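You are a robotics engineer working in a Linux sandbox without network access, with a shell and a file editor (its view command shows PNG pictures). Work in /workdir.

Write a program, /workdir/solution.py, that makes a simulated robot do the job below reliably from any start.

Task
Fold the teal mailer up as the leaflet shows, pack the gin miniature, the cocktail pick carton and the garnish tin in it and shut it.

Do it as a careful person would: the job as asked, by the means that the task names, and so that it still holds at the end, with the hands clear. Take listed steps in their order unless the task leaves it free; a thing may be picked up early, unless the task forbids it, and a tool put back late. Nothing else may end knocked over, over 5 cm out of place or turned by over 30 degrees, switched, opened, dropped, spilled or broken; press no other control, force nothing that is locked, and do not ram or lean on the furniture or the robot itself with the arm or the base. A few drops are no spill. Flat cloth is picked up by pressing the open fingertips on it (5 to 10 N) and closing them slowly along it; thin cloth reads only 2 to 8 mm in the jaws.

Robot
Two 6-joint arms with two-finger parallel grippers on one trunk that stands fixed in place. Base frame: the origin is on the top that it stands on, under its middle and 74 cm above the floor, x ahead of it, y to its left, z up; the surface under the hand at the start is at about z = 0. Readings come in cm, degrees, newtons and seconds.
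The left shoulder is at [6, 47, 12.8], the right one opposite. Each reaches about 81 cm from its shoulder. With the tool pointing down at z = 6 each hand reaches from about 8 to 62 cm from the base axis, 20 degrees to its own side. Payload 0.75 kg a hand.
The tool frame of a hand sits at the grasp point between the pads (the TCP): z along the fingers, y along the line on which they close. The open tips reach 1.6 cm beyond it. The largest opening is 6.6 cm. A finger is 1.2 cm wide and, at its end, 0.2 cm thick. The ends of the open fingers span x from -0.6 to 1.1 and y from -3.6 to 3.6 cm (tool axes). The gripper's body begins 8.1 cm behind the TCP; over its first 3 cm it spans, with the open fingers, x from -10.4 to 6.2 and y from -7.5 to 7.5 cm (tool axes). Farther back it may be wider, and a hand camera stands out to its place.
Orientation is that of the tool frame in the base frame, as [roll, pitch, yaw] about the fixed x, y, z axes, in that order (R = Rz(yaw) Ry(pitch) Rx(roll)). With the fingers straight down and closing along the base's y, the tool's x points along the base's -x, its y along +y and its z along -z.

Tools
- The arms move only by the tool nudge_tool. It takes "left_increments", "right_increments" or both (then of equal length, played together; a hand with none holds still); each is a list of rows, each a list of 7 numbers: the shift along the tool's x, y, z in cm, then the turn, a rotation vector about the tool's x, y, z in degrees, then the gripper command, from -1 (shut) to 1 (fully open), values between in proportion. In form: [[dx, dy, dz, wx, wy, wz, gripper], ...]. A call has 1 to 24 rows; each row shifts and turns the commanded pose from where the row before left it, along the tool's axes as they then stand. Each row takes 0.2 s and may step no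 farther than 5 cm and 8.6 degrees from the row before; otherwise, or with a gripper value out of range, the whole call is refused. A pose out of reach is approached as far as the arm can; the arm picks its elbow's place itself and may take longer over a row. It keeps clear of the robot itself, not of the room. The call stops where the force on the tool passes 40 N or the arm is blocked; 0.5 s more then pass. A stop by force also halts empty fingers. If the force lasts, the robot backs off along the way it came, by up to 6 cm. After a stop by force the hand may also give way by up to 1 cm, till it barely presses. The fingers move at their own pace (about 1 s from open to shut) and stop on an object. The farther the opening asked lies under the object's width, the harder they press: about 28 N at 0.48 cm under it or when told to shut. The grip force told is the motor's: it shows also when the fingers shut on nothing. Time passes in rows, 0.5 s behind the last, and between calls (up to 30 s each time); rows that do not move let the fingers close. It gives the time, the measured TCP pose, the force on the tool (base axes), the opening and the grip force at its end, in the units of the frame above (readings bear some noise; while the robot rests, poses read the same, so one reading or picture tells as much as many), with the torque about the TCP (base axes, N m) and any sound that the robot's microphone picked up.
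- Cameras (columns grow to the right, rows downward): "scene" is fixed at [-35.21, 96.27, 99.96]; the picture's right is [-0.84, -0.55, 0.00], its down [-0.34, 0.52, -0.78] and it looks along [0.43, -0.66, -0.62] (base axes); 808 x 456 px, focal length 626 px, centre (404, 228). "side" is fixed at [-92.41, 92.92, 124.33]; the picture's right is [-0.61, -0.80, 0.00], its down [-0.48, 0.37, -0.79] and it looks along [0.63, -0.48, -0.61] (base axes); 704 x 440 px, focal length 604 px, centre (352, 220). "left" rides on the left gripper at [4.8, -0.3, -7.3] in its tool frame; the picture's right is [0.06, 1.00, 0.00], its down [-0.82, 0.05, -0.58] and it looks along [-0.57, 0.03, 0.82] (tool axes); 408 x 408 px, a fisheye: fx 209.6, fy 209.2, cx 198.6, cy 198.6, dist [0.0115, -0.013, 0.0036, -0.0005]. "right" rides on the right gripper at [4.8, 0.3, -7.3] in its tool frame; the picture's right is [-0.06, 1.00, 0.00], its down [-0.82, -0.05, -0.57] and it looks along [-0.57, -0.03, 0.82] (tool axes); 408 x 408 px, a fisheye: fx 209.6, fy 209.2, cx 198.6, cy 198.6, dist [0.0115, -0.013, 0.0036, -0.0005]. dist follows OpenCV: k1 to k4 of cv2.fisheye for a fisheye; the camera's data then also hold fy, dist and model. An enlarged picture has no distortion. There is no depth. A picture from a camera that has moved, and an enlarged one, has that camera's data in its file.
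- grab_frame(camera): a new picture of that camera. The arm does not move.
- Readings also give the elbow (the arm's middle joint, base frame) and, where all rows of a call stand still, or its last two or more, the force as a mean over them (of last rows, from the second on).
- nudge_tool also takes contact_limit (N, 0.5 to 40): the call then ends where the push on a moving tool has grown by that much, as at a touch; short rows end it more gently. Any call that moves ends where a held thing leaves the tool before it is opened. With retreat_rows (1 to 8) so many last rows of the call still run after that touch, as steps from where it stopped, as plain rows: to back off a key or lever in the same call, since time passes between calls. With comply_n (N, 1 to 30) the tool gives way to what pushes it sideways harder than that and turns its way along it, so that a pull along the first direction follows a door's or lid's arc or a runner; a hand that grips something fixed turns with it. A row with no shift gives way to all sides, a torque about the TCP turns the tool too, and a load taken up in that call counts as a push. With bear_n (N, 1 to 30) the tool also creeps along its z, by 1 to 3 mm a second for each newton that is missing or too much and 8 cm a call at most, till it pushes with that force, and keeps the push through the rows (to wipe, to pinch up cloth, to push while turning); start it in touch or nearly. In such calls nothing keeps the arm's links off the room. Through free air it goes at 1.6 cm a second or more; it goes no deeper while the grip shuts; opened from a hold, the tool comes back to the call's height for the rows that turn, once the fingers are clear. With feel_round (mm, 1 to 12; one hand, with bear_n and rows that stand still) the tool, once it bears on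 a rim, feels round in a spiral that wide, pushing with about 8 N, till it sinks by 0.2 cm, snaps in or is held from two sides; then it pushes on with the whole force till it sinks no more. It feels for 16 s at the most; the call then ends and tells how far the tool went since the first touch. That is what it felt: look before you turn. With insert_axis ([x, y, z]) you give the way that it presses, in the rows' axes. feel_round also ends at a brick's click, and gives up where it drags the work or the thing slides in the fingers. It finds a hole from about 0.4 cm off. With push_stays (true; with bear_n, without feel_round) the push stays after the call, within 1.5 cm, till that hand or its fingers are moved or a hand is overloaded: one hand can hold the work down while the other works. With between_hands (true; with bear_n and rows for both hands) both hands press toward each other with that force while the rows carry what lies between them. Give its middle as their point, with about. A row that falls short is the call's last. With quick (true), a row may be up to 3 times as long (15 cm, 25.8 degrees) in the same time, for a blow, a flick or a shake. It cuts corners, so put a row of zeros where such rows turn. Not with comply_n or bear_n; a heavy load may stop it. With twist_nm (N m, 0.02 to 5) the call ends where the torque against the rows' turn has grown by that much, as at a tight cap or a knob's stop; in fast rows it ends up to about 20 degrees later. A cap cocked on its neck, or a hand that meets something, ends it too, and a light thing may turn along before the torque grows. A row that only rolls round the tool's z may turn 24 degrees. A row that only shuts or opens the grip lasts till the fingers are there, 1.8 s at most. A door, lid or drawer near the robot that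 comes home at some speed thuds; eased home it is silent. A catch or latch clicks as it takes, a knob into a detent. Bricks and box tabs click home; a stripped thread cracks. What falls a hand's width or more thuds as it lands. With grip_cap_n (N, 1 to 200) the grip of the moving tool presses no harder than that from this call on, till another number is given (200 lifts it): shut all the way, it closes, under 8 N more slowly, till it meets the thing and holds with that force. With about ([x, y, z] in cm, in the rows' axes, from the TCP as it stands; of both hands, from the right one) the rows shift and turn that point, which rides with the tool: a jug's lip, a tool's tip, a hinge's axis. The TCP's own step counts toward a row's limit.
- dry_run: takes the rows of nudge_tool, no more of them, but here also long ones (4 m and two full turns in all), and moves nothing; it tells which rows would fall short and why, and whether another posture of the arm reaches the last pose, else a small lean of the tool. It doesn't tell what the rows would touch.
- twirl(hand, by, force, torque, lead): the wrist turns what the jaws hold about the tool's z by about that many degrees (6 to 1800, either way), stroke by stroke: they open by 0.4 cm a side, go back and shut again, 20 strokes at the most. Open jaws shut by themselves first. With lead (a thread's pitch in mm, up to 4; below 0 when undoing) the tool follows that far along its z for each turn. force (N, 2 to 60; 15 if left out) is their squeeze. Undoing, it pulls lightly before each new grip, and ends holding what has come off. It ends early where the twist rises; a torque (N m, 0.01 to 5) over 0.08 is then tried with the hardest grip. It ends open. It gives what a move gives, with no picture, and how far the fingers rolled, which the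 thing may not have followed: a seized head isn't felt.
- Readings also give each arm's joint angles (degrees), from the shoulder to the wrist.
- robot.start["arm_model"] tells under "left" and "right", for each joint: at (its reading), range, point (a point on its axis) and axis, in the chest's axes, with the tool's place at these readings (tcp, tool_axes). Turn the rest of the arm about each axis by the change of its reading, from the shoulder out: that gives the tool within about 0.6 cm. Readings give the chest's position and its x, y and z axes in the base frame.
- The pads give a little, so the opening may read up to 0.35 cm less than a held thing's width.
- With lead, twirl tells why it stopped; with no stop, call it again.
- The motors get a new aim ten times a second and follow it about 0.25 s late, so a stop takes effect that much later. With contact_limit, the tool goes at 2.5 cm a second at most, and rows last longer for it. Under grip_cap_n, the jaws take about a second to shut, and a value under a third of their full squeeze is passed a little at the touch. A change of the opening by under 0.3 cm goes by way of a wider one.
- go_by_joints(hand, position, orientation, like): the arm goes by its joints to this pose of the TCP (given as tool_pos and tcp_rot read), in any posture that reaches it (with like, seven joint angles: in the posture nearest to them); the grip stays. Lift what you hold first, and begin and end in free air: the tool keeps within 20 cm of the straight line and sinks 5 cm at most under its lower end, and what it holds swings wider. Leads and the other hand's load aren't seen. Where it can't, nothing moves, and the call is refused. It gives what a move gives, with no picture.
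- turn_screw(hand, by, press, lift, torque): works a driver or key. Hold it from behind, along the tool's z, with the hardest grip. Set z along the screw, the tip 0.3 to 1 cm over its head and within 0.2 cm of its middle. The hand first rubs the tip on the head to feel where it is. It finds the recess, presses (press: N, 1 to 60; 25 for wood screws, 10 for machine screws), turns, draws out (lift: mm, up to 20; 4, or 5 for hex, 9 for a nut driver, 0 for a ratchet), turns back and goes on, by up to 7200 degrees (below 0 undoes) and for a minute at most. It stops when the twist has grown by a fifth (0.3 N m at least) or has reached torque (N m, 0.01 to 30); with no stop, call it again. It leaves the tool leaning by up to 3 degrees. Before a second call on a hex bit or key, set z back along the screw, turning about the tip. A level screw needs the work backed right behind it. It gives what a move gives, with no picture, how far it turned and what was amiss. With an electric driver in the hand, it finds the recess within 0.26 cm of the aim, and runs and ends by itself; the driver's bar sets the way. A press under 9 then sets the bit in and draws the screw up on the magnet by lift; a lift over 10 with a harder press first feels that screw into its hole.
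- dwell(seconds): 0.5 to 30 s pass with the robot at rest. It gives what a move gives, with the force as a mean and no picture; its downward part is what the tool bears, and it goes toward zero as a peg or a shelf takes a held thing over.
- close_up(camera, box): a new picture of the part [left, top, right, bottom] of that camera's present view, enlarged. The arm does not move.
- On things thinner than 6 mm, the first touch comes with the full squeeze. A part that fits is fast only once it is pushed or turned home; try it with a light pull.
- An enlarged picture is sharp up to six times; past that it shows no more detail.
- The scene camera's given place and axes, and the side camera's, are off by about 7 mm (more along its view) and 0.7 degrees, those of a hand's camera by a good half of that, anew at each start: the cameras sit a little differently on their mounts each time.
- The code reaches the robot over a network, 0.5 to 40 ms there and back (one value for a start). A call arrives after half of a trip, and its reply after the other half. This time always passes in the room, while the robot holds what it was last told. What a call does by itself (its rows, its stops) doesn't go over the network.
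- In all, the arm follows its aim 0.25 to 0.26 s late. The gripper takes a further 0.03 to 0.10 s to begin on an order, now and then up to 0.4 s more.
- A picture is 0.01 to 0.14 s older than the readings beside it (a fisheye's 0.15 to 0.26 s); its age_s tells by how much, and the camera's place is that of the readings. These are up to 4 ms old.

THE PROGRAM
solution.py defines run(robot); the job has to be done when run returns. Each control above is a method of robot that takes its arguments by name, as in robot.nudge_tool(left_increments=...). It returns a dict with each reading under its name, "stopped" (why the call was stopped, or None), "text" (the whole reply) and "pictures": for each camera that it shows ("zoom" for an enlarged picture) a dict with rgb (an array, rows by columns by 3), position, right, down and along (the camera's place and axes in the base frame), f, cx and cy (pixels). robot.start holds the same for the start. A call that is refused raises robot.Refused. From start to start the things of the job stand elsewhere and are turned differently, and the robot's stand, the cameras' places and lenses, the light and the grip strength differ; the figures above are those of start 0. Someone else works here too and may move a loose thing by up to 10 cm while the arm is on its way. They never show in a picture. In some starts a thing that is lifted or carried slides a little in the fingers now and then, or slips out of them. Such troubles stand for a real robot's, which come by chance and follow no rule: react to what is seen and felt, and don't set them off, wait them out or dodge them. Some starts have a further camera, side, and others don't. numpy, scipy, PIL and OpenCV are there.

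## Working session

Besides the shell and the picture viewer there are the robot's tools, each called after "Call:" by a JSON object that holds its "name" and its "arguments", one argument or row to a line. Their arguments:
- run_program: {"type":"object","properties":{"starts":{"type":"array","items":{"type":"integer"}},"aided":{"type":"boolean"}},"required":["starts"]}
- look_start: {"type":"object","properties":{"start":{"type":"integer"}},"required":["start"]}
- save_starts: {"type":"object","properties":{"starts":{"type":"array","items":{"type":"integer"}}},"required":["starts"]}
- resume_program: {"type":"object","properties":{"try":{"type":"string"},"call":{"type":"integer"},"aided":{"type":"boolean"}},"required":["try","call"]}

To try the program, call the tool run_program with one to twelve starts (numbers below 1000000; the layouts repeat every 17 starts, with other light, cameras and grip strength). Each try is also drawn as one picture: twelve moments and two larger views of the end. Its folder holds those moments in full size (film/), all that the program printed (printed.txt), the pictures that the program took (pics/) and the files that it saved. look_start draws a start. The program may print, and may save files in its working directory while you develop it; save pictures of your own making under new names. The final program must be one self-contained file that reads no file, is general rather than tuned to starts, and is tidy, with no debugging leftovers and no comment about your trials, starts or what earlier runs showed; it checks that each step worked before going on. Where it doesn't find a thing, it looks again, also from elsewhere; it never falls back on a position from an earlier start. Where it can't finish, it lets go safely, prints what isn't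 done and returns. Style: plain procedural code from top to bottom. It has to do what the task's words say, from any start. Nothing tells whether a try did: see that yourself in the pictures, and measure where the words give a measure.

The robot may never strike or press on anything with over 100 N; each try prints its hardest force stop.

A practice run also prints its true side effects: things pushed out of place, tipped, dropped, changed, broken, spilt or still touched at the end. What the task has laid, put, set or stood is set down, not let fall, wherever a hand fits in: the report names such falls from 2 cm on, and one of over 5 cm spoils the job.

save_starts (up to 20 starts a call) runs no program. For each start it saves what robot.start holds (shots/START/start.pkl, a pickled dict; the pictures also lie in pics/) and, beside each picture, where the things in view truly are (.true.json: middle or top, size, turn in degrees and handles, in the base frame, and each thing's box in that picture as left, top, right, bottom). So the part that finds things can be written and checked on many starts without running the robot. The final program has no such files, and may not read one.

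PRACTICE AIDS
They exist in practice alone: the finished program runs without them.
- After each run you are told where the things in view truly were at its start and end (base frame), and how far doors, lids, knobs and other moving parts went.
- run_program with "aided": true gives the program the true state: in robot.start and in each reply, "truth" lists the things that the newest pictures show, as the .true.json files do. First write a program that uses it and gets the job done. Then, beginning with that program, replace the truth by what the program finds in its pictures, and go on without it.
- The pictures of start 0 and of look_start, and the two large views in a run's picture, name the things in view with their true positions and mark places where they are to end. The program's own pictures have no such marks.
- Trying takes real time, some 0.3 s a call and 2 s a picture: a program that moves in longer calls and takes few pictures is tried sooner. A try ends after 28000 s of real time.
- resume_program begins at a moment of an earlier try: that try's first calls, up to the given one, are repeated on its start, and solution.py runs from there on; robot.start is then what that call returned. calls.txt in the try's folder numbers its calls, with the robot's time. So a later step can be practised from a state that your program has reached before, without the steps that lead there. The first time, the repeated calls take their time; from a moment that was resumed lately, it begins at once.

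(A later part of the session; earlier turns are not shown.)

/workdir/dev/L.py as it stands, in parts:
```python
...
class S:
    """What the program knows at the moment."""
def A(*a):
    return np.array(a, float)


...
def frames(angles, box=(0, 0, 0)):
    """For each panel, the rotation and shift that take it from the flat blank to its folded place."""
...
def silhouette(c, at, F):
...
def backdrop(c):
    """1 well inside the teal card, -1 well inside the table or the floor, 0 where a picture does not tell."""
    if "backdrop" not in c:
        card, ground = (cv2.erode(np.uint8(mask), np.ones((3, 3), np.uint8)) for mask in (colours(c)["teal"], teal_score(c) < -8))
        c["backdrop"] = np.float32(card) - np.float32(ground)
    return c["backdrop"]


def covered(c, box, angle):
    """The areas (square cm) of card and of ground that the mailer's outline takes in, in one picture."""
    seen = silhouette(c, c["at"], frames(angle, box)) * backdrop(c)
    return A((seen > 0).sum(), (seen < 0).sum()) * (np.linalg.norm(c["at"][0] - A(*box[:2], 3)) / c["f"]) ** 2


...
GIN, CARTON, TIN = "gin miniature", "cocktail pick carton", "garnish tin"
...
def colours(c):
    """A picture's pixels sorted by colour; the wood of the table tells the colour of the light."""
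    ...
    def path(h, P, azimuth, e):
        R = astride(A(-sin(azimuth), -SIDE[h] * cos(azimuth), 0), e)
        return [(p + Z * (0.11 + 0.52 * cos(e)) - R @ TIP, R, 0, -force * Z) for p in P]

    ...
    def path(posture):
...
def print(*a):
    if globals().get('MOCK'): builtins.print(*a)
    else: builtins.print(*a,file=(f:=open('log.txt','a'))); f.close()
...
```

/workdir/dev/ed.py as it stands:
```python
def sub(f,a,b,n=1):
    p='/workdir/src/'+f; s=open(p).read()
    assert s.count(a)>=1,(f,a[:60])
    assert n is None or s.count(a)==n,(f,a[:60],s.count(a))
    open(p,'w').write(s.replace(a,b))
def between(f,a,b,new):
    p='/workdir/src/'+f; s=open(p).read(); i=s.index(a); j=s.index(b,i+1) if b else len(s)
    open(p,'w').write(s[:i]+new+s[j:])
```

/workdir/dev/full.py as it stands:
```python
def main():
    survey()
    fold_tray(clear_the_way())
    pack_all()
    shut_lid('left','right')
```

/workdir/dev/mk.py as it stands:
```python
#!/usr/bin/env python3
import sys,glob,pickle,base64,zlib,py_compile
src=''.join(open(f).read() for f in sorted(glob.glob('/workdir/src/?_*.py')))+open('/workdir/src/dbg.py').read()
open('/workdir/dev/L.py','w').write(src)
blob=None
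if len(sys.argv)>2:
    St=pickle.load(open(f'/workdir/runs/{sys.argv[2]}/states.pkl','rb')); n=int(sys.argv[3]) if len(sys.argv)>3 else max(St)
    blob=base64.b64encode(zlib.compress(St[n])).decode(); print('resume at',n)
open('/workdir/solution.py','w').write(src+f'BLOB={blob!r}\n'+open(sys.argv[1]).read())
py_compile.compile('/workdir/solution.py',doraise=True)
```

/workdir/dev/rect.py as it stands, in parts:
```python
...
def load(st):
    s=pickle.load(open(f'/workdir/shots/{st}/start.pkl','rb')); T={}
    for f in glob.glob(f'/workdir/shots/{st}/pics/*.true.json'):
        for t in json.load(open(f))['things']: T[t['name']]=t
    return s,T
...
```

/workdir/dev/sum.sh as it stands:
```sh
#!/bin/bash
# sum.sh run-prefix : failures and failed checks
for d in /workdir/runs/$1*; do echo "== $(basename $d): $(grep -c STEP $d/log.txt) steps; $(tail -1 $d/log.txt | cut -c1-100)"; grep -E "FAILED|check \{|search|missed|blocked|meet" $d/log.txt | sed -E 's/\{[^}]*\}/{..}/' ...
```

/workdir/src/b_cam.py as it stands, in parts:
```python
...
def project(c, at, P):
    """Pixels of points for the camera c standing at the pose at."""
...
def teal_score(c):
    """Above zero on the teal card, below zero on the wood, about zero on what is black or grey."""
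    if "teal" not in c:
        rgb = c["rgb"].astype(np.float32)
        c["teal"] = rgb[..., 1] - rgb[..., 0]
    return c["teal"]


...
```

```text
truly, parts that move: teal mailer front wall turns from 90 (shut) to 0 (open) degrees: 0 at the start, 0 to 163 on the way, 90 at the end; teal mailer left front ear turns from 90 (shut) to 0 (open) degrees: -0 at the start, -76.5 to 171 on the way, 89.5 at the end; teal mailer left outer wall turns from 90 (shut) to 0 (open) degrees: -0 at the start, -0 to 90.6 on the way, 89.5 at the end; teal mailer left wall top turns from 90 (shut) to 0 (open) degrees: 0 at the start, -0.3 to 95 on the way, 87.5 at the end; teal mailer right front ear turns from 90 (shut) to 0 (open) degrees: -0 at the start, -76.5 to 170 on the way, 89.5 at the end; teal mailer back wall turns from 90 (shut) to 0 (open) degrees: -0 at the start, -0.1 to 167.8 on the way, 87.3 at the end; teal mailer left inner wall turns from 90 (shut) to 0 (open) degrees: 0 at the start, 0 to 107.3 on the way, 91.7 at the end; teal mailer right outer wall turns from 90 (shut) to 0 (open) degrees: -0 at the start, -0 to 90.6 on the way, 89.5 at the end

start 1018: the program ran to its end; ended at 937 s after 575 calls; force stops 0; side effects: none; picture: runs/071_start1018/film.png
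truly, at the start (base frame, cm): teal mailer middle [22.6, 25.1, 0.1], turned 93.0 degrees; gin miniature middle [24.6, -23.8, 1.0], turned 168.0 degrees; teal mailer inside top [22.2, 25.1, 0.2], turned 93.0 degrees; cocktail pick carton middle [12.7, 60.5, 0.9], turned -68.0 degrees; garnish tin middle [25.6, 55.1, 0.9], turned 76.0 degrees; teal mailer left inner wall middle [23.6, 8.0, 0.1], turned to 0.0 degrees (shut 90.0, open 0.0); teal mailer left wall top middle [23.4, 10.9, 0.1], turned to 0.0 degrees (shut 90.0, open 0.0); teal mailer left front ear middle [31.1, 14.9, 0.1], turned to -0.0 degrees (shut 90.0, open 0.0); teal mailer left outer wall middle [23.3, 13.8, 0.1], turned to -0.0 degrees (shut 90.0, open 0.0); teal mailer right front ear middle [29.9, 36.2, 0.1], turned to -0.0 degrees (shut 90.0, open 0.0); teal mailer left back ear middle [15.4, 14.0, 0.1], turned to 0.0 degrees (shut 90.0, open 0.0); teal mailer right inner wall middle [21.7, 42.2, 0.1], turned to 0.0 degrees (shut 90.0, open 0.0); teal mailer right wall top middle [21.8, 39.3, 0.1], turned to 0.0 degrees (shut 90.0, open 0.0); teal mailer right outer wall middle [22.0, 36.4, 0.1], turned to -0.0 degrees (shut 90.0, open 0.0); teal mailer front wall middle [30.6, 25.5, 0.1], turned to 0.0 degrees (shut 90.0, open 0.0); teal mailer left lid wing middle [7.1, 14.4, 0.1], turned to 0.0 degrees (shut 90.0, open 0.0)
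truly, at the end (base frame, cm): teal mailer middle [26.4, -0.3, 0.1], turned 89.0 degrees; cocktail pick carton middle [26.0, 3.0, 1.1], turned -3.0 degrees; garnish tin middle [25.9, 2.9, 2.8], turned 134.0 degrees; teal mailer left wall top middle [26.3, -8.6, 5.5], turned to 87.7 degrees (shut 90.0, open 0.0); teal mailer right wall top middle [26.5, 8.1, 5.5], turned to 87.4 degrees (shut 90.0, open 0.0); teal mailer left outer wall middle [26.3, -8.9, 2.8], turned to 89.5 degrees (shut 90.0, open 0.0); teal mailer left inner wall middle [26.3, -8.3, 2.9], turned to 91.5 degrees (shut 90.0, open 0.0); teal mailer left front ear middle [29.4, -8.7, 2.7], turned to 89.5 degrees (shut 90.0, open 0.0); teal mailer right outer wall middle [26.5, 8.3, 2.8], turned to 89.5 degrees (shut 90.0, open 0.0); teal mailer right lid wing middle [26.3, 7.5, 3.3], turned to 90.6 degrees (shut 90.0, open 0.0); teal mailer right inner wall middle [26.5, 7.8, 2.9], turned to 91.8 degrees (shut 90.0, open 0.0); teal mailer right front ear middle [29.6, 8.1, 2.7], turned to 89.5 degrees (shut 90.0, open 0.0); teal mailer lid middle [26.1, -0.3, 5.3], turned to 94.4 degrees (shut 90.0, open 0.0); teal mailer tuck flap middle [31.4, -0.3, 2.7], turned to 84.8 degrees (shut 90.0, open 0.0); teal mailer front wall middle [31.8, -0.3, 2.8], turned to 89.4 degrees (shut 90.0, open 0.0)
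truly, parts that move: teal mailer left inner wall turns from 90 (shut) to 0 (open) degrees: 0 at the start, 0 to 108 on the way, 91.5 at the end; teal mailer left wall top turns from 90 (shut) to 0 (open) degrees: 0 at the start, -0.1 to 91.6 on the way, 87.7 at the end; teal mailer left front ear turns from 90 (shut) to 0 (open) degrees: -0 at the start, -75.3 to 169.6 on the way, 89.5 at the end; teal mailer left outer wall turns from 90 (shut) to 0 (open) degrees: -0 at the start, -0.1 to 90.6 on the way, 89.5 at the end; teal mailer right front ear turns from 90 (shut) to 0 (open) degrees: -0 at the start, -75.3 to 170.9 on the way, 89.5 at the end; teal mailer left back ear turns from 90 (shut) to 0 (open) degrees: 0 at the start, -41.8 to 162.9 on the way, 89.4 at the end; teal mailer right inner wall turns from 90 (shut) to 0 (open) degrees: 0 at the start, 0 to 105.9 on the way, 91.8 at the end; teal mailer right wall top turns from 90 (shut) to 0 (open) degrees: 0 at the start, -0.5 to 92.5 on the way, 87.4 at the end

start 1005: the program ran to its end; ended at 171 s after 120 calls; force stops 0; side effects: none; picture: runs/071_start1005/film.png
truly, at the start (base frame, cm): teal mailer middle [17.4, 1.4, 0.1], turned 55.0 degrees; gin miniature middle [5.4, -31.6, 1.0], turned -175.0 degrees; teal mailer inside top [17.0, 1.6, 0.2], turned 55.0 degrees; cocktail pick carton middle [18.0, 31.0, 0.9], turned -178.0 degrees; garnish tin middle [24.2, 19.9, 1.1], turned -40.0 degrees; teal mailer front wall middle [23.9, -3.2, 0.1], turned to -0.0 degrees (shut 90.0, open 0.0); teal mailer right front ear middle [30.0, 5.6, 0.1], turned to -0.0 degrees (shut 90.0, open 0.0); teal mailer left front ear middle [17.7, -11.9, 0.1], turned to -0.0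 degrees (shut 90.0, open 0.0); teal mailer right outer wall middle [23.9, 10.6, 0.1], turned to -0.0 degrees (shut 90.0, open 0.0); teal mailer left outer wall middle [10.9, -7.8, 0.1], turned to -0.0 degrees (shut 90.0, open 0.0); teal mailer right inner wall middle [27.2, 15.4, 0.1], turned to -0.0 degrees (shut 90.0, open 0.0); teal mailer right wall top middle [25.6, 13.0, 0.1], turned to -0.0 degrees (shut 90.0, open 0.0); teal mailer left wall top middle [9.2, -10.2, 0.1], turned to -0.0 degrees (shut 90.0, open 0.0); teal mailer back wall middle [10.8, 6.0, 0.1], turned to 0.0 degrees (shut 90.0, open 0.0); teal mailer left inner wall middle [7.5, -12.6, 0.1], turned to -0.0 degrees (shut 90.0, open 0.0); teal mailer right back ear middle [17.1, 14.7, 0.1], turned to 0.0 degrees (shut 90.0, open 0.0)
truly, at the end (base frame, cm): teal mailer middle [17.4, 1.4, 0.1], turned 55.0 degrees; gin miniature middle [5.4, -31.6, 1.0], turned -175.0 degrees; teal mailer inside top [17.0, 1.6, 0.2], turned 55.0 degrees; cocktail pick carton middle [18.0, 31.0, 0.9], turned -178.0 degrees; garnish tin middle [24.2, 19.9, 1.1], turned -40.0 degrees; teal mailer right inner wall middle [27.2, 15.4, 0.1], turned to -0.0 degrees (shut 90.0, open 0.0); teal mailer right back ear middle [17.1, 14.7, 0.1], turned to 0.0 degrees (shut 90.0, open 0.0); teal mailer right wall top middle [25.6, 13.0, 0.1], turned to -0.0 degrees (shut 90.0, open 0.0); teal mailer right lid wing middle [9.8, 18.7, 0.1], turned to 0.0 degrees (shut 90.0, open 0.0); teal mailer left front ear middle [17.7, -11.9, 0.1], turned to -0.0 degrees (shut 90.0, open 0.0); teal mailer right outer wall middle [23.9, 10.6, 0.1], turned to -0.0 degrees (shut 90.0, open 0.0); teal mailer left inner wall middle [7.5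, -12.6, 0.1], turned to -0.0 degrees (shut 90.0, open 0.0); teal mailer left wall top middle [9.2, -10.2, 0.1], turned to -0.0 degrees (shut 90.0, open 0.0); teal mailer left outer wall middle [10.9, -7.8, 0.1], turned to -0.0 degrees (shut 90.0, open 0.0); teal mailer right front ear middle [30.0, 5.6, 0.1], turned to -0.0 degrees (shut 90.0, open 0.0); teal mailer front wall middle [23.9, -3.2, 0.1], turned to -0.0 degrees (shut 90.0, open 0.0)
truly, parts that move: teal mailer front wall turns from 90 (shut) to 0 (open) degrees: -0 at the start, -0 to -0 on the way, -0 at the end; teal mailer right front ear turns from 90 (shut) to 0 (open) degrees: -0 at the start, -0 to -0 on the way, -0 at the end; teal mailer left front ear turns from 90 (shut) to 0 (open) degrees: -0 at the start, -0 to -0 on the way, -0 at the end; teal mailer right outer wall turns from 90 (shut) to 0 (open) degrees: -0 at the start, -0 to -0 on the way, -0 at the end; teal mailer left outer wall turns from 90 (shut) to 0 (open) degrees: -0 at the start, -0 to -0 on the way, -0 at the end; teal mailer right inner wall turns from 90 (shut) to 0 (open) degrees: -0 at the start, -0 to -0 on the way, -0 at the end; teal mailer right wall top turns from 90 (shut) to 0 (open) degrees: -0 at the start, -0 to -0 on the way, -0 at the end; teal mailer left wall top turns from 90 (shut) to 0 (open) degrees: -0 at the start, -0 to -0 on the way, -0 at the end
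GiveUp("the hands' cameras do not see the flat mailer well enough") ['survey']

start 1010: the program ran to its end; ended at 888 s after 556 calls; force stops 0; side effects: none; picture: runs/071_start1010/film.png
truly, at the start (base frame, cm): teal mailer middle [28.3, 10.9, 0.1], turned 118.0 degrees; gin miniature middle [15.1, -27.8, 1.0], turned 159.0 degrees; teal mailer inside top [28.0, 10.8, 0.2], turned 118.0 degrees; cocktail pick carton middle [28.3, 42.3, 0.9], turned 16.0 degrees; garnish tin middle [29.8, 32.3, 0.9], turned 86.0 degrees; teal mailer left back ear middle [26.4, -2.2, 0.1], turned to 0.0 degrees (shut 90.0, open 0.0); teal mailer left outer wall middle [33.6, 1.0, 0.1], turned to -0.0 degrees (shut 90.0, open 0.0); teal mailer left wall top middle [35.0, -1.6, 0.1], turned to 0.0 degrees (shut 90.0, open 0.0); teal mailer left inner wall middle [36.4, -4.1, 0.1], turned to 0.0 degrees (shut 90.0, open 0.0); teal mailer back wall middle [21.2, 7.1, 0.1], turned to -0.0 degrees (shut 90.0, open 0.0); teal mailer left front ear middle [40.3, 5.3, 0.1], turned to -0.0 degrees (shut 90.0, open 0.0); teal mailer left lid wing middle [18.7, -5.3, 0.1], turned to 0.0 degrees (shut 90.0, open 0.0); teal mailer front wall middle [35.4, 14.7, 0.1], turned to 0.0 degrees (shut 90.0, open 0.0); teal mailer lid middle [14.2, 3.4, 0.1], turned to -0.0 degrees (shut 90.0, open 0.0); teal mailer right back ear middle [16.3, 16.6, 0.1], turned to 0.0 degrees (shut 90.0, open 0.0); teal mailer right outer wall middle [23.0, 20.9, 0.1], turned to -0.0 degrees (shut 90.0, open 0.0)
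truly, at the end (base frame, cm): teal mailer middle [28.0, 0.3, 0.1], turned 89.0 degrees; cocktail pick carton middle [27.9, 3.5, 1.1], turned -2.0 degrees; garnish tin middle [28.1, 3.1, 2.8], turned 141.0 degrees; teal mailer right wall top middle [28.2, 8.6, 5.5], turned to 96.8 degrees (shut 90.0, open 0.0); teal mailer left wall top middle [27.8, -8.1, 5.5], turned to 87.5 degrees (shut 90.0, open 0.0); teal mailer right outer wall middle [28.2, 8.9, 2.8], turned to 89.5 degrees (shut 90.0, open 0.0); teal mailer right lid wing middle [27.9, 8.1, 3.3], turned to 87.9 degrees (shut 90.0, open 0.0); teal mailer left outer wall middle [27.8, -8.3, 2.8], turned to 89.5 degrees (shut 90.0, open 0.0); teal mailer right inner wall middle [28.2, 8.4, 2.8], turned to 83.4 degrees (shut 90.0, open 0.0); teal mailer left inner wall middle [27.8, -7.8, 2.9], turned to 91.8 degrees (shut 90.0, open 0.0); teal mailer left front ear middle [30.9, -8.2, 2.7], turned to 89.5 degrees (shut 90.0, open 0.0); teal mailer right front ear middle [31.3, 8.6, 2.7], turned to 89.5 degrees (shut 90.0, open 0.0); teal mailer lid middle [27.6, 0.3, 5.3], turned to 95.3 degrees (shut 90.0, open 0.0); teal mailer tuck flap middle [33.0, 0.2, 2.7], turned to 83.8 degrees (shut 90.0, open 0.0); teal mailer front wall middle [33.4, 0.1, 2.8], turned to 88.9 degrees (shut 90.0, open 0.0)
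truly, parts that move: teal mailer left back ear turns from 90 (shut) to 0 (open) degrees: 0 at the start, -66.5 to 168.2 on the way, 89.5 at the end; teal mailer left outer wall turns from 90 (shut) to 0 (open) degrees: -0 at the start, -0.1 to 90.6 on the way, 89.5 at the end; teal mailer left wall top turns from 90 (shut) to 0 (open) degrees: 0 at the start, -0.2 to 92.9 on the way, 87.5 at the end; teal mailer left inner wall turns from 90 (shut) to 0 (open) degrees: 0 at the start, 0 to 107.1 on the way, 91.8 at the end; teal mailer back wall turns from 90 (shut) to 0 (open) degrees: -0 at the start, -0.1 to 167 on the way, 87 at the end; teal mailer left front ear turns from 90 (shut) to 0 (open) degrees: -0 at the start, -77.5 to 172 on the way, 89.5 at the end; teal mailer left lid wing turns from 90 (shut) to 0 (open) degrees: 0 at the start, -3.9 to 172 on the way, 99.7 at the end; teal mailer front wall turns from 90 (shut) to 0 (open) degrees: 0 at the start, 0 to 163.3 on the way, 88.9 at the end

start 1014: the program ran to its end; ended at 162 s after 120 calls; force stops 0; side effects: none; picture: runs/071_start1014/film.png
truly, at the start (base frame, cm): teal mailer middle [22.3, -3.8, 0.1], turned 90.0 degrees; gin miniature middle [4.4, -24.8, 1.0], turned -37.0 degrees; teal mailer inside top [21.9, -3.8, 0.2], turned 90.0 degrees; cocktail pick carton middle [4.9, 29.5, 0.9], turned 106.0 degrees; garnish tin middle [20.1, 25.2, 0.9], turned -96.0 degrees; teal mailer left front ear middle [30.2, -14.5, 0.1], turned to -0.0 degrees (shut 90.0, open 0.0); teal mailer front wall middle [30.3, -3.8, 0.1], turned to 0.0 degrees (shut 90.0, open 0.0); teal mailer left outer wall middle [22.3, -15.1, 0.1], turned to -0.0 degrees (shut 90.0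, open 0.0); teal mailer left wall top middle [22.3, -18.0, 0.1], turned to 0.0 degrees (shut 90.0, open 0.0); teal mailer left inner wall middle [22.3, -20.9, 0.1], turned to 0.0 degrees (shut 90.0, open 0.0); teal mailer right front ear middle [30.2, 6.9, 0.1], turned to -0.0 degrees (shut 90.0, open 0.0); teal mailer left back ear middle [14.4, -14.5, 0.1], turned to 0.0 degrees (shut 90.0, open 0.0); teal mailer back wall middle [14.3, -3.8, 0.1], turned to -0.0 degrees (shut 90.0, open 0.0); teal mailer right outer wall middle [22.3, 7.5, 0.1], turned to -0.0 degrees (shut 90.0, open 0.0); teal mailer right inner wall middle [22.4, 13.3, 0.1], turned to 0.0 degrees (shut 90.0, open 0.0); teal mailer right wall top middle [22.4, 10.4, 0.1], turned to 0.0 degrees (shut 90.0, open 0.0)
truly, at the end (base frame, cm): teal mailer middle [22.3, -3.8, 0.1], turned 90.0 degrees; gin miniature middle [4.4, -24.8, 1.0], turned -37.0 degrees; teal mailer inside top [21.9, -3.8, 0.2], turned 90.0 degrees; cocktail pick carton middle [4.9, 29.5, 0.9], turned 106.0 degrees; garnish tin middle [20.1, 25.2, 0.9], turned -96.0 degrees; teal mailer left inner wall middle [22.3, -20.9, 0.1], turned to 0.0 degrees (shut 90.0, open 0.0); teal mailer left wall top middle [22.3, -18.0, 0.1], turned to 0.0 degrees (shut 90.0, open 0.0); teal mailer left outer wall middle [22.3, -15.1, 0.1], turned to -0.0 degrees (shut 90.0, open 0.0); teal mailer left front ear middle [30.2, -14.5, 0.1], turned to -0.0 degrees (shut 90.0, open 0.0); teal mailer right inner wall middle [22.4, 13.3, 0.1], turned to 0.0 degrees (shut 90.0, open 0.0); teal mailer left back ear middle [14.4, -14.5, 0.1], turned to 0.0 degrees (shut 90.0, open 0.0); teal mailer right wall top middle [22.4, 10.4, 0.1], turned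 to 0.0 degrees (shut 90.0, open 0.0); teal mailer right outer wall middle [22.3, 7.5, 0.1], turned to -0.0 degrees (shut 90.0, open 0.0); teal mailer left lid wing middle [6.2, -13.5, 0.1], turned to 0.0 degrees (shut 90.0, open 0.0); teal mailer right front ear middle [30.2, 6.9, 0.1], turned to -0.0 degrees (shut 90.0, open 0.0); teal mailer right back ear middle [14.5, 6.9, 0.1], turned to 0.0 degrees (shut 90.0, open 0.0)
truly, parts that move: teal mailer left front ear turns from 90 (shut) to 0 (open) degrees: -0 at the start, -0 to -0 on the way, -0 at the end; teal mailer front wall turns from 90 (shut) to 0 (open) degrees: 0 at the start, 0 to 0 on the way, 0 at the end; teal mailer left outer wall turns from 90 (shut) to 0 (open) degrees: -0 at the start, -0 to -0 on the way, -0 at the end; teal mailer left wall top turns from 90 (shut) to 0 (open) degrees: 0 at the start, 0 to 0 on the way, 0 at the end; teal mailer left inner wall turns from 90 (shut) to 0 (open) degrees: 0 at the start, 0 to 0 on the way, 0 at the end; teal mailer right front ear turns from 90 (shut) to 0 (open) degrees: -0 at the start, -0 to -0 on the way, -0 at the end; teal mailer left back ear turns from 90 (shut) to 0 (open) degrees: 0 at the start, 0 to 0 on the way, 0 at the end; teal mailer back wall turns from 90 (shut) to 0 (open) degrees: -0 at the start, -0 to -0 on the way, -0 at the end
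GiveUp("the hands' cameras do not see the flat mailer well enough") ['survey']
```

```bash
cd /workdir; dev/sum.sh 071; grep stayed runs/071*/log.txt | cut -c1-120; grep -H "peel" runs/071_start10{03,04,20,21}/log.txt | cut -c1-100
```

```text
== 071_start1003: 16 steps; END #663 t=1064 B=87 L=95 T=84 rw=93 M[26.9, 0.1, 0.1]y90t0
  FAILED 65 a hand met something in its way ['lift_front_edge:1237', 'place_blank:1211', 'slide_mailer:1174', 'play:621']  M[13.4, -1.1, 0.1]y-95t0
check {..} #79 t=111  M[12.6, -0.8, 0.1]y-96t0
  FAILED 91 a hand met something in its way ['lift_front_edge:1237', 'place_blank:1211', 'slide_mailer:1174', 'play:621']  M[13.2, 0.2, 0.1]y-108t0
check {..} #105 t=148  M[12.9, 0.4, 0.1]y-109t0
== 071_start1004: 14 steps; 
  FAILED 213 a hand met something in its way ['lift_front_edge:1237', 'place_blank:1211', 'slide_mailer:1174', 'play:621']  M[17.8, 12.8, 0.1]y77t0
check {..} #227 t=376  M[17.1, 12.8, 0.1]y78t0
check {..} #282 t=465  M[19.4, -8.2, 0.1]y88t0
check {..} #314 t=511  M[19.2, -8.1, 0.1]y88t0
  FAILED 626 the mailer is not to be seen ['put_in:1793', 'locate:437'] B=87 L=-48 lw=1 M[26.1, 0.7, 0.1]y89t0
== 071_start1005: 0 steps; 
== 071_start1010: 14 steps; END #556 t=888 B=87 L=95 T=84 rw=88 M[28.0, 0.3, 0.1]y89t0
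== 071_start1014: 0 steps; 
== 071_start1015: 14 steps; END #563 t=891 B=88 L=95 rw=95 M[26.0, 0.4, 0.1]y87t0
== 071_start1017: 16 steps; END #596 t=956 B=87 L=95 T=84 rw=94 M[27.2, 0.1, 0.1]y89t0
  FAILED 71 a hand met something in its way ['lift_front_edge:1238', 'place_blank:1211', 'slide_mailer:1174', 'play:621']  M[24.2, 4.2, 0.1]y70t0
check {..} #85 t=108  M[24.2, 4.2, 0.1]y70t0
  FAILED 97 a hand met something in its way ['lift_front_edge:1238', 'place_blank:1211', 'slide_mailer:1174', 'play:621']  M[26.5, 3.5, 0.1]y81t0
check {..} #111 t=146  M[25.8, 3.5, 0.1]y81t0
== 071_start1018: 14 steps; END #575 t=937 B=88 L=94 T=85 rw=91 M[26.4, -0.3, 0.1]y89t0
== 071_start1020: 16 steps; 
  FAILED 152 a hand met something in its way ['lift_front_edge:1237', 'place_blank:1211', 'slide_mailer:1174', 'play:621']  M[21.6, 0.6, 0.1]y101t0
check {..} #166 t=262  M[21.5, 0.6, 0.1]y102t0
check {..} #204 t=325  M[23.4, -3.2, 0.1]y91t0
check {..} #233 t=370  M[23.4, -3.2, 0.1]y91t0
  FAILED 639 the mailer is not to be seen ['bend_tuck:1909', 'look:446', 'locate:437'] B=87 L=-23 lw=99 rw=95 M[25.7, 0.3, 0.1]y89t0
== 071_start1021: 14 steps; END #676 t=1116 B=91 L=91 T=89 rw=94 M[27.0, 0.9, 0.1]y91t0
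runs/071_start1003/log.txt:stayed [[293, 5], [614, 0], [304, 3], [616, 0]]
runs/071_start1004/log.txt:stayed [[203, 2], [649, 6], [196, 5], [655, 8]]
runs/071_start1005/log.txt:stayed [[493, 15], [217, 34], [502, 16], [215, 27]]
runs/071_start1005/log.txt:stayed [[457, 21], [250, 28], [457, 20], [250, 32]]
runs/071_start1005/log.txt:stayed [[459, 23], [253, 26], [458, 18], [253, 27]]
runs/071_start1010/log.txt:stayed [[477, 18], [407, 17], [484, 15], [403, 25]]
runs/071_start1014/log.txt:stayed [[382, 35], [493, 12], [388, 35], [492, 14]]
runs/071_start1014/log.txt:stayed [[359, 45], [474, 19], [358, 44], [470, 19]]
runs/071_start1014/log.txt:stayed [[348, 45], [466, 22], [349, 43], [462, 21]]
runs/071_start1015/log.txt:stayed [[269, 17], [420, 4], [279, 18], [423, 10]]
runs/071_start1017/log.txt:stayed [[615, 4], [308, 2], [626, 2], [308, 2]]
runs/071_start1018/log.txt:stayed [[685, 0], [301, 1], [688, 0], [301, 3]]
runs/071_start1020/log.txt:stayed [[333, 8], [592, 1], [350, 5], [594, 1]]
runs/071_start1021/log.txt:stayed [[214, 0], [659, 6], [219, 0], [656, 6]]
runs/071_start1003/log.txt:  peel (np.int64(62), -1) F=18 M[23.9, -3.6, 0.1]y90t0
runs/071_start1004/log.txt:  peel (np.int64(62), -1)  M[19.4, -8.3, 0.1]y88t0
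runs/071_start1004/log.txt:  peel (np.int64(67), -1)  M[19.2, -8.1, 0.1]y88t0
runs/071_start1004/log.txt:  peel (np.int64(58), -1) F=17 M[19.2, -7.8, 0.1]y88t0
runs/071_start1020/log.txt:  peel (np.int64(62), -1)  M[23.5, -3.3, 0.1]y91t0
runs/071_start1020/log.txt:  peel (np.int64(67), -1)  M[23.4, -3.2, 0.1]y91t0
runs/071_start1020/log.txt:  peel (np.int64(58), -1) F=18 M[23.2, -3.1, 0.1]y91t0
runs/071_start1021/log.txt:  peel (np.int64(62), 1) F=17 rt=1 M[19.5, 7.6, 0.1]y90t0
```

```bash
cd /workdir; cat dev/dd.py; tail -12 runs/071_start1004/log.txt | cut -c1-200; grep -B12 FAILED runs/071_start1004/log.txt | tail -13 | cut -c1-200;  grep -B8 "FAILED 639" runs/071_start1020/log.txt | cut -c1-200
```

```text
"""dd.py run [from to] : refit every kept picture, list errors, draw overlays"""
from rect import *
run=sys.argv[1]; lo,hi=(int(a) for a in sys.argv[2:4]) if len(sys.argv)>3 else (0,9999)
D=pickle.load(open(f'/workdir/runs/{run}/data.pkl','rb')); St=pickle.load(open(f'/workdir/runs/{run}/states.pkl','rb'))
ims=[]
for tag,c,T,poses,box,angle in D:
    n=int(tag.split()[0])
    if not lo<=n<=hi or any(k in tag for k in('calibrate','find_','look_at')) and len(sys.argv)<5: continue
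    st=pickle.loads(St[n]); b,a=st['box'],st['angle']
    m=T.get('teal mailer'); e=Rz(b[2]).T@A(*(b[:2]-m['centre'][:2]),0) if m else A(0,0,0)
    print(tag[:46],'moved',np.round(Rz(b[2]).T@A(*(b-box)[:2],0),1)[:2],round(b[2]-box[2]),'err uv',np.round(e[:2],1),round(wrap(b[2]-m['yaw'])) if m else '',' '.join(f'{k if isinstance(k,str) else k[0][:1]+k[0][-3:]+str(k[1])}:{v:.0f}' for k,v in a.items() if v and v!=90) if len(sys.argv)>3 else '')
    if c['rgb'].shape[0]==408:
        im=c['rgb'].copy(); F=frames(a,b)
        for name in PANELS:
            P=EDGES[name][0]@F[name][0].T+F[name][1]
            for x,y in project(c,c['at'],P[unit_rows(P-c['at'][0])@c['at'][1][:,2]>0.1]).astype(int):
                if 0<=x<408 and 0<=y<408: im[y,x]=(255,255,0)
        cv2.putText(im,tag[:40],(5,20),0,.45,(255,255,255),1); ims.append(im)
if len(sys.argv)>3 and ims:
    n=min(4,len(ims)); ims+=[ims[0]*0]*(-len(ims)%n)
    Image.fromarray(np.vstack([np.hstack(ims[i:i+n]) for i in range(0,len(ims),n)])).save('/workdir/pics/m.png')
    pack(CARTON, -3.0 * s, FLOOR)
    ~~~~^^^^^^^^^^^^^^^^^^^^^^^^^
  File "solution.py", line 1820, in pack
    back_off()
    ~~~~~~~~^^
  File "solution.py", line 1740, in back_off
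    locate(*HANDS, first=18, shift=2)
    ~~~~~~^^^^^^^^^^^^^^^^^^^^^^^^^^^
  File "solution.py", line 437, in locate
    raise GiveUp("the mailer is not to be seen")
<run_path>.GiveUp: the mailer is not to be seen

   566 heard: click, click
drawn #566 [89.8, 88.2, 92.3, 89.5, 89.5] 88.0 None [-8.38  0.03  0.99] F[ 5 -1 25] g0.58 2
  shapes [-172  -87]
check ok #574 t=966 F=88 B=87 lfe=90 lt=88 li=92 lw=1 rfe=90 rbe=89 ro=90 rt=88 ri=92 M[26.0, 0.6, 0.2]y89t1
  gin 0.75 [ 26.4   43.7  310.96] [26.3, 43.8, 1.0]
  gin 0.66 [ 26.49  43.8  311.92] [26.3, 43.8, 1.0]
  carry 0 32
  slip [ 0.78  0.64 -2.  ] 0.58
packed gin 0.84 [ 3.01 -0.45  0.  ] [0.2, 2.2]
  coc 1.0 [ 26.05 -39.8   45.52] [26.2, -39.9, 0.9]
  coc 0.91 [ 26.05 -39.8   46.  ] [26.2, -39.9, 0.9]
  carry 0 35
  FAILED 626 the mailer is not to be seen ['put_in:1793', 'locate:437'] B=87 L=-48 lw=1 M[26.1, 0.7, 0.1]y89t0
wing #598 t=966 |l [13.8   5.77 11.9 ] e[-0.19  0.1   0.09] F[-7 -5 -3] g4.5 B=87 L=-6 lw=2 rw=95 M[26.6, 0.3, 0.2]y89t0
  gap 0.12
pinched #604 t=979 B=87 L=-7 lw=170 rw=95 M[26.9, 0.3, 0.2]y90t1
wing #606 t=986 |r [-13.72   5.81  11.91] e[0.27 0.14 0.1 ] F[ 6 -5 -2] g4.5 B=87 L=-8 lw=99 rw=95 M[26.8, 0.3, 0.2]y90t1
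  shapes [ -18  -48  -66 -193 -192 -223 -223]
check ok #618 t=995 B=87 L=-23 lw=99 rw=95 M[26.9, 0.5, 0.1]y88t0
STEP the tuck flap left 618
  gap 0.18
  FAILED 639 the mailer is not to be seen ['bend_tuck:1909', 'look:446', 'locate:437'] B=87 L=-23 lw=99 rw=95 M[25.7, 0.3, 0.1]y89t0
```

```bash
cd /workdir/dev; cat rect.py | head -20; cat > /tmp/t.py <<'EOF'
import sys; sys.path.insert(0,'/workdir/dev')
from rect import *
from builtins import print
ims=[]
for run,lo,hi in (('071_start1004',623,634),('071_start1020',634,650)):
    D=pickle.load(open(f'/workdir/runs/{run}/data.pkl','rb'))
    for tag,c,T,poses,box,angle in D:
        n=int(tag.split()[0])
        if lo<=n<=hi:
            print(run,tag[:40],covered(c,box,angle).round())
            if c['rgb'].shape[0]==408 and len(ims)<12:
                im=c['rgb'].copy(); F=frames(angle,box); s=silhouette(c,c['at'],F)*backdrop(c); im2=im.copy(); im2[s<0]=(255,0,0); im2[s>0]=(0,255,0)
                ims.append(np.hstack([im,im2]))
Image.fromarray(np.vstack([np.hstack(ims[i:i+2]) for i in (0,3)])).save('/workdir/pics/m.png')
EOF
python3 /tmp/t.py
```

```text
import sys; sys.path.insert(0,'/workdir/dev')
import L; L.MOCK=True
from L import *
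import json,glob
from PIL import Image
def load(st):
    s=pickle.load(open(f'/workdir/shots/{st}/start.pkl','rb')); T={}
    for f in glob.glob(f'/workdir/shots/{st}/pics/*.true.json'):
        for t in json.load(open(f))['things']: T[t['name']]=t
    return s,T
if __name__=='__main__':
  ims=[]
  for st in range(17):
    s,T=load(st); m=T['teal mailer']; S.box=A(*m['centre'][:2],m['yaw'])
    c=s['pictures']['scene']; k=3.0
    Yy,Xx=np.meshgrid(np.arange(60,-60,-1/k),np.arange(60,-25,-1/k))
    P=np.stack([Xx,Yy,0*Xx],-1)
    px=project(c,camera_pose(c),P).astype(np.float32)-.5
    im=cv2.remap(c['rgb'],px[...,0],px[...,1],cv2.INTER_LINEAR)
    def pp(p): return (int((60-p[1])*k),int((60-p[0])*k))
071_start1004 624 right put_in<pack<pack_all [105.  95.]
071_start1004 625 scene put_in<pack<pack_all [97. 68.]
071_start1004 626 side put_in<pack<pack_all [ 94. 146.]
071_start1004 631 left back_off<pack<pack_all [40. 33.]
071_start1004 632 right back_off<pack<pack_all [41. 31.]
071_start1004 633 scene back_off<pack<pack_all [103.  63.]
071_start1004 634 side back_off<pack<pack_all [102. 143.]
071_start1020 637 left bend_tuck<persist<shut_lid [31. 27.]
071_start1020 638 scene bend_tuck<persist<shut_lid [18. 14.]
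071_start1020 639 side bend_tuck<persist<shut_lid [39.  5.]
071_start1020 647 left back_off<persist<shut_lid [24. 33.]
071_start1020 648 right back_off<persist<shut_lid [55. 33.]
071_start1020 649 scene back_off<persist<shut_lid [45. 25.]
071_start1020 650 side back_off<persist<shut_lid [40.  5.]
```

View /workdir/pics/m.png

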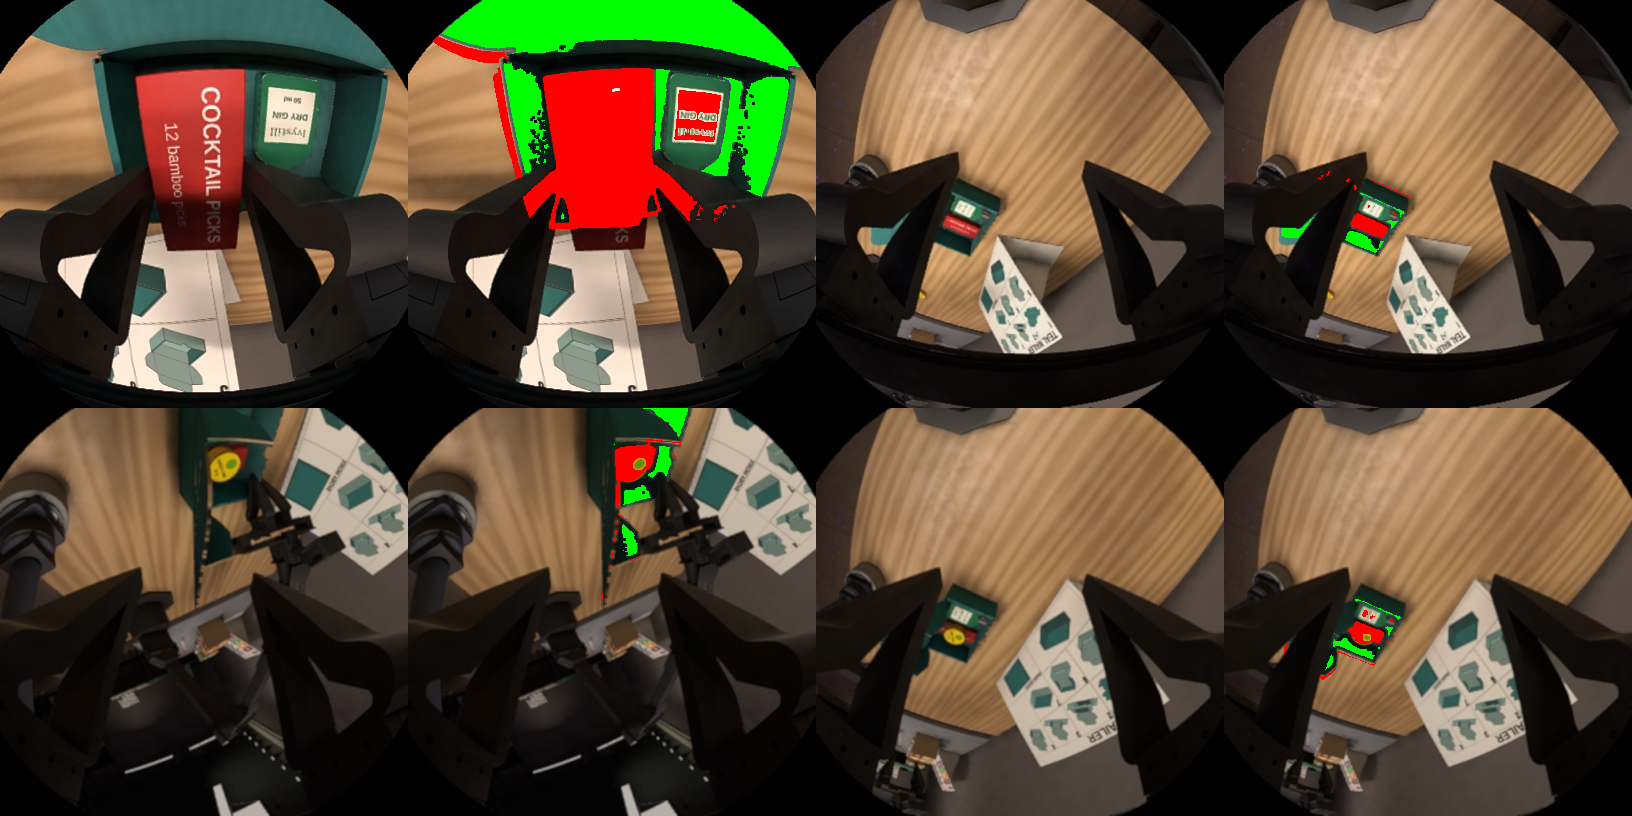

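```bash
cd /workdir; cat > /tmp/e7.py <<'EOF'
import sys; sys.path.insert(0,'/workdir/dev')
from ed import *
between('b_cam.py','''        card, ground = (cv2.erode(np.uint8(mask)''','''        c["backdrop"] =''','''        kind, (red, green, blue) = colours(c), np.float32(c["rgb"]).transpose(2, 0, 1)
        card = kind["teal"] | (green > 1.4 * red + 5) & (blue > 1.4 * red + 3) & (np.abs(blue / (green + 1) - 0.95) < 0.25)
        ground = (teal_score(c) < -8) & ~kind[CARTON] & ~kind[TIN] & ~(kind["white"] & S.tray)
        card, ground = (cv2.erode(np.uint8(mask), np.ones((3, 3), np.uint8)) for mask in (card, ground))
''')
EOF
python3 /tmp/e7.py; python3 dev/mk.py dev/full.py; cat > /tmp/t.py <<'EOF'
import sys; sys.path.insert(0,'/workdir/dev')
from rect import *
from builtins import print
ims=[];S.tray=True
for run,lo,hi in (('071_start1004',623,634),('071_start1020',634,650)):
    D=pickle.load(open(f'/workdir/runs/{run}/data.pkl','rb'))
    for tag,c,T,poses,box,angle in D:
        n=int(tag.split()[0])
        if lo<=n<=hi:
            print(run,tag[:40],covered(c,box,angle).round())
            if n in (625,626,637,648):
                im=c['rgb'].copy(); F=frames(angle,box); s=silhouette(c,c['at'],F)*backdrop(c); im2=im.copy(); im2[s<0]=(255,0,0); im2[s>0]=(0,255,0)
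                x,y=project(c,c['at'],A(*box[:2],5)).astype(int); r=60 if n in(625,626) else 150
                y=max(y,r);x=max(x,r)
                ims.append(np.hstack([cv2.resize(k[y-r:y+r,x-r:x+r],(300,300)) for k in (im,im2)]))
Image.fromarray(np.vstack([np.hstack(ims[i:i+2]) for i in (0,2)])).save('/workdir/pics/m.png')
EOF
python3 /tmp/t.py
```

```text
071_start1004 624 right put_in<pack<pack_all [116.  11.]
071_start1004 625 scene put_in<pack<pack_all [113.  28.]
071_start1004 626 side put_in<pack<pack_all [ 94. 140.]
071_start1004 631 left back_off<pack<pack_all [52.  4.]
071_start1004 632 right back_off<pack<pack_all [58.  3.]
071_start1004 633 scene back_off<pack<pack_all [111.  28.]
071_start1004 634 side back_off<pack<pack_all [102. 137.]
071_start1020 637 left bend_tuck<persist<shut_lid [65.  3.]
071_start1020 638 scene bend_tuck<persist<shut_lid [29.  0.]
071_start1020 639 side bend_tuck<persist<shut_lid [118.   1.]
071_start1020 647 left back_off<persist<shut_lid [56.  4.]
071_start1020 648 right back_off<persist<shut_lid [75.  2.]
071_start1020 649 scene back_off<persist<shut_lid [70.  2.]
071_start1020 650 side back_off<persist<shut_lid [104.   0.]
```

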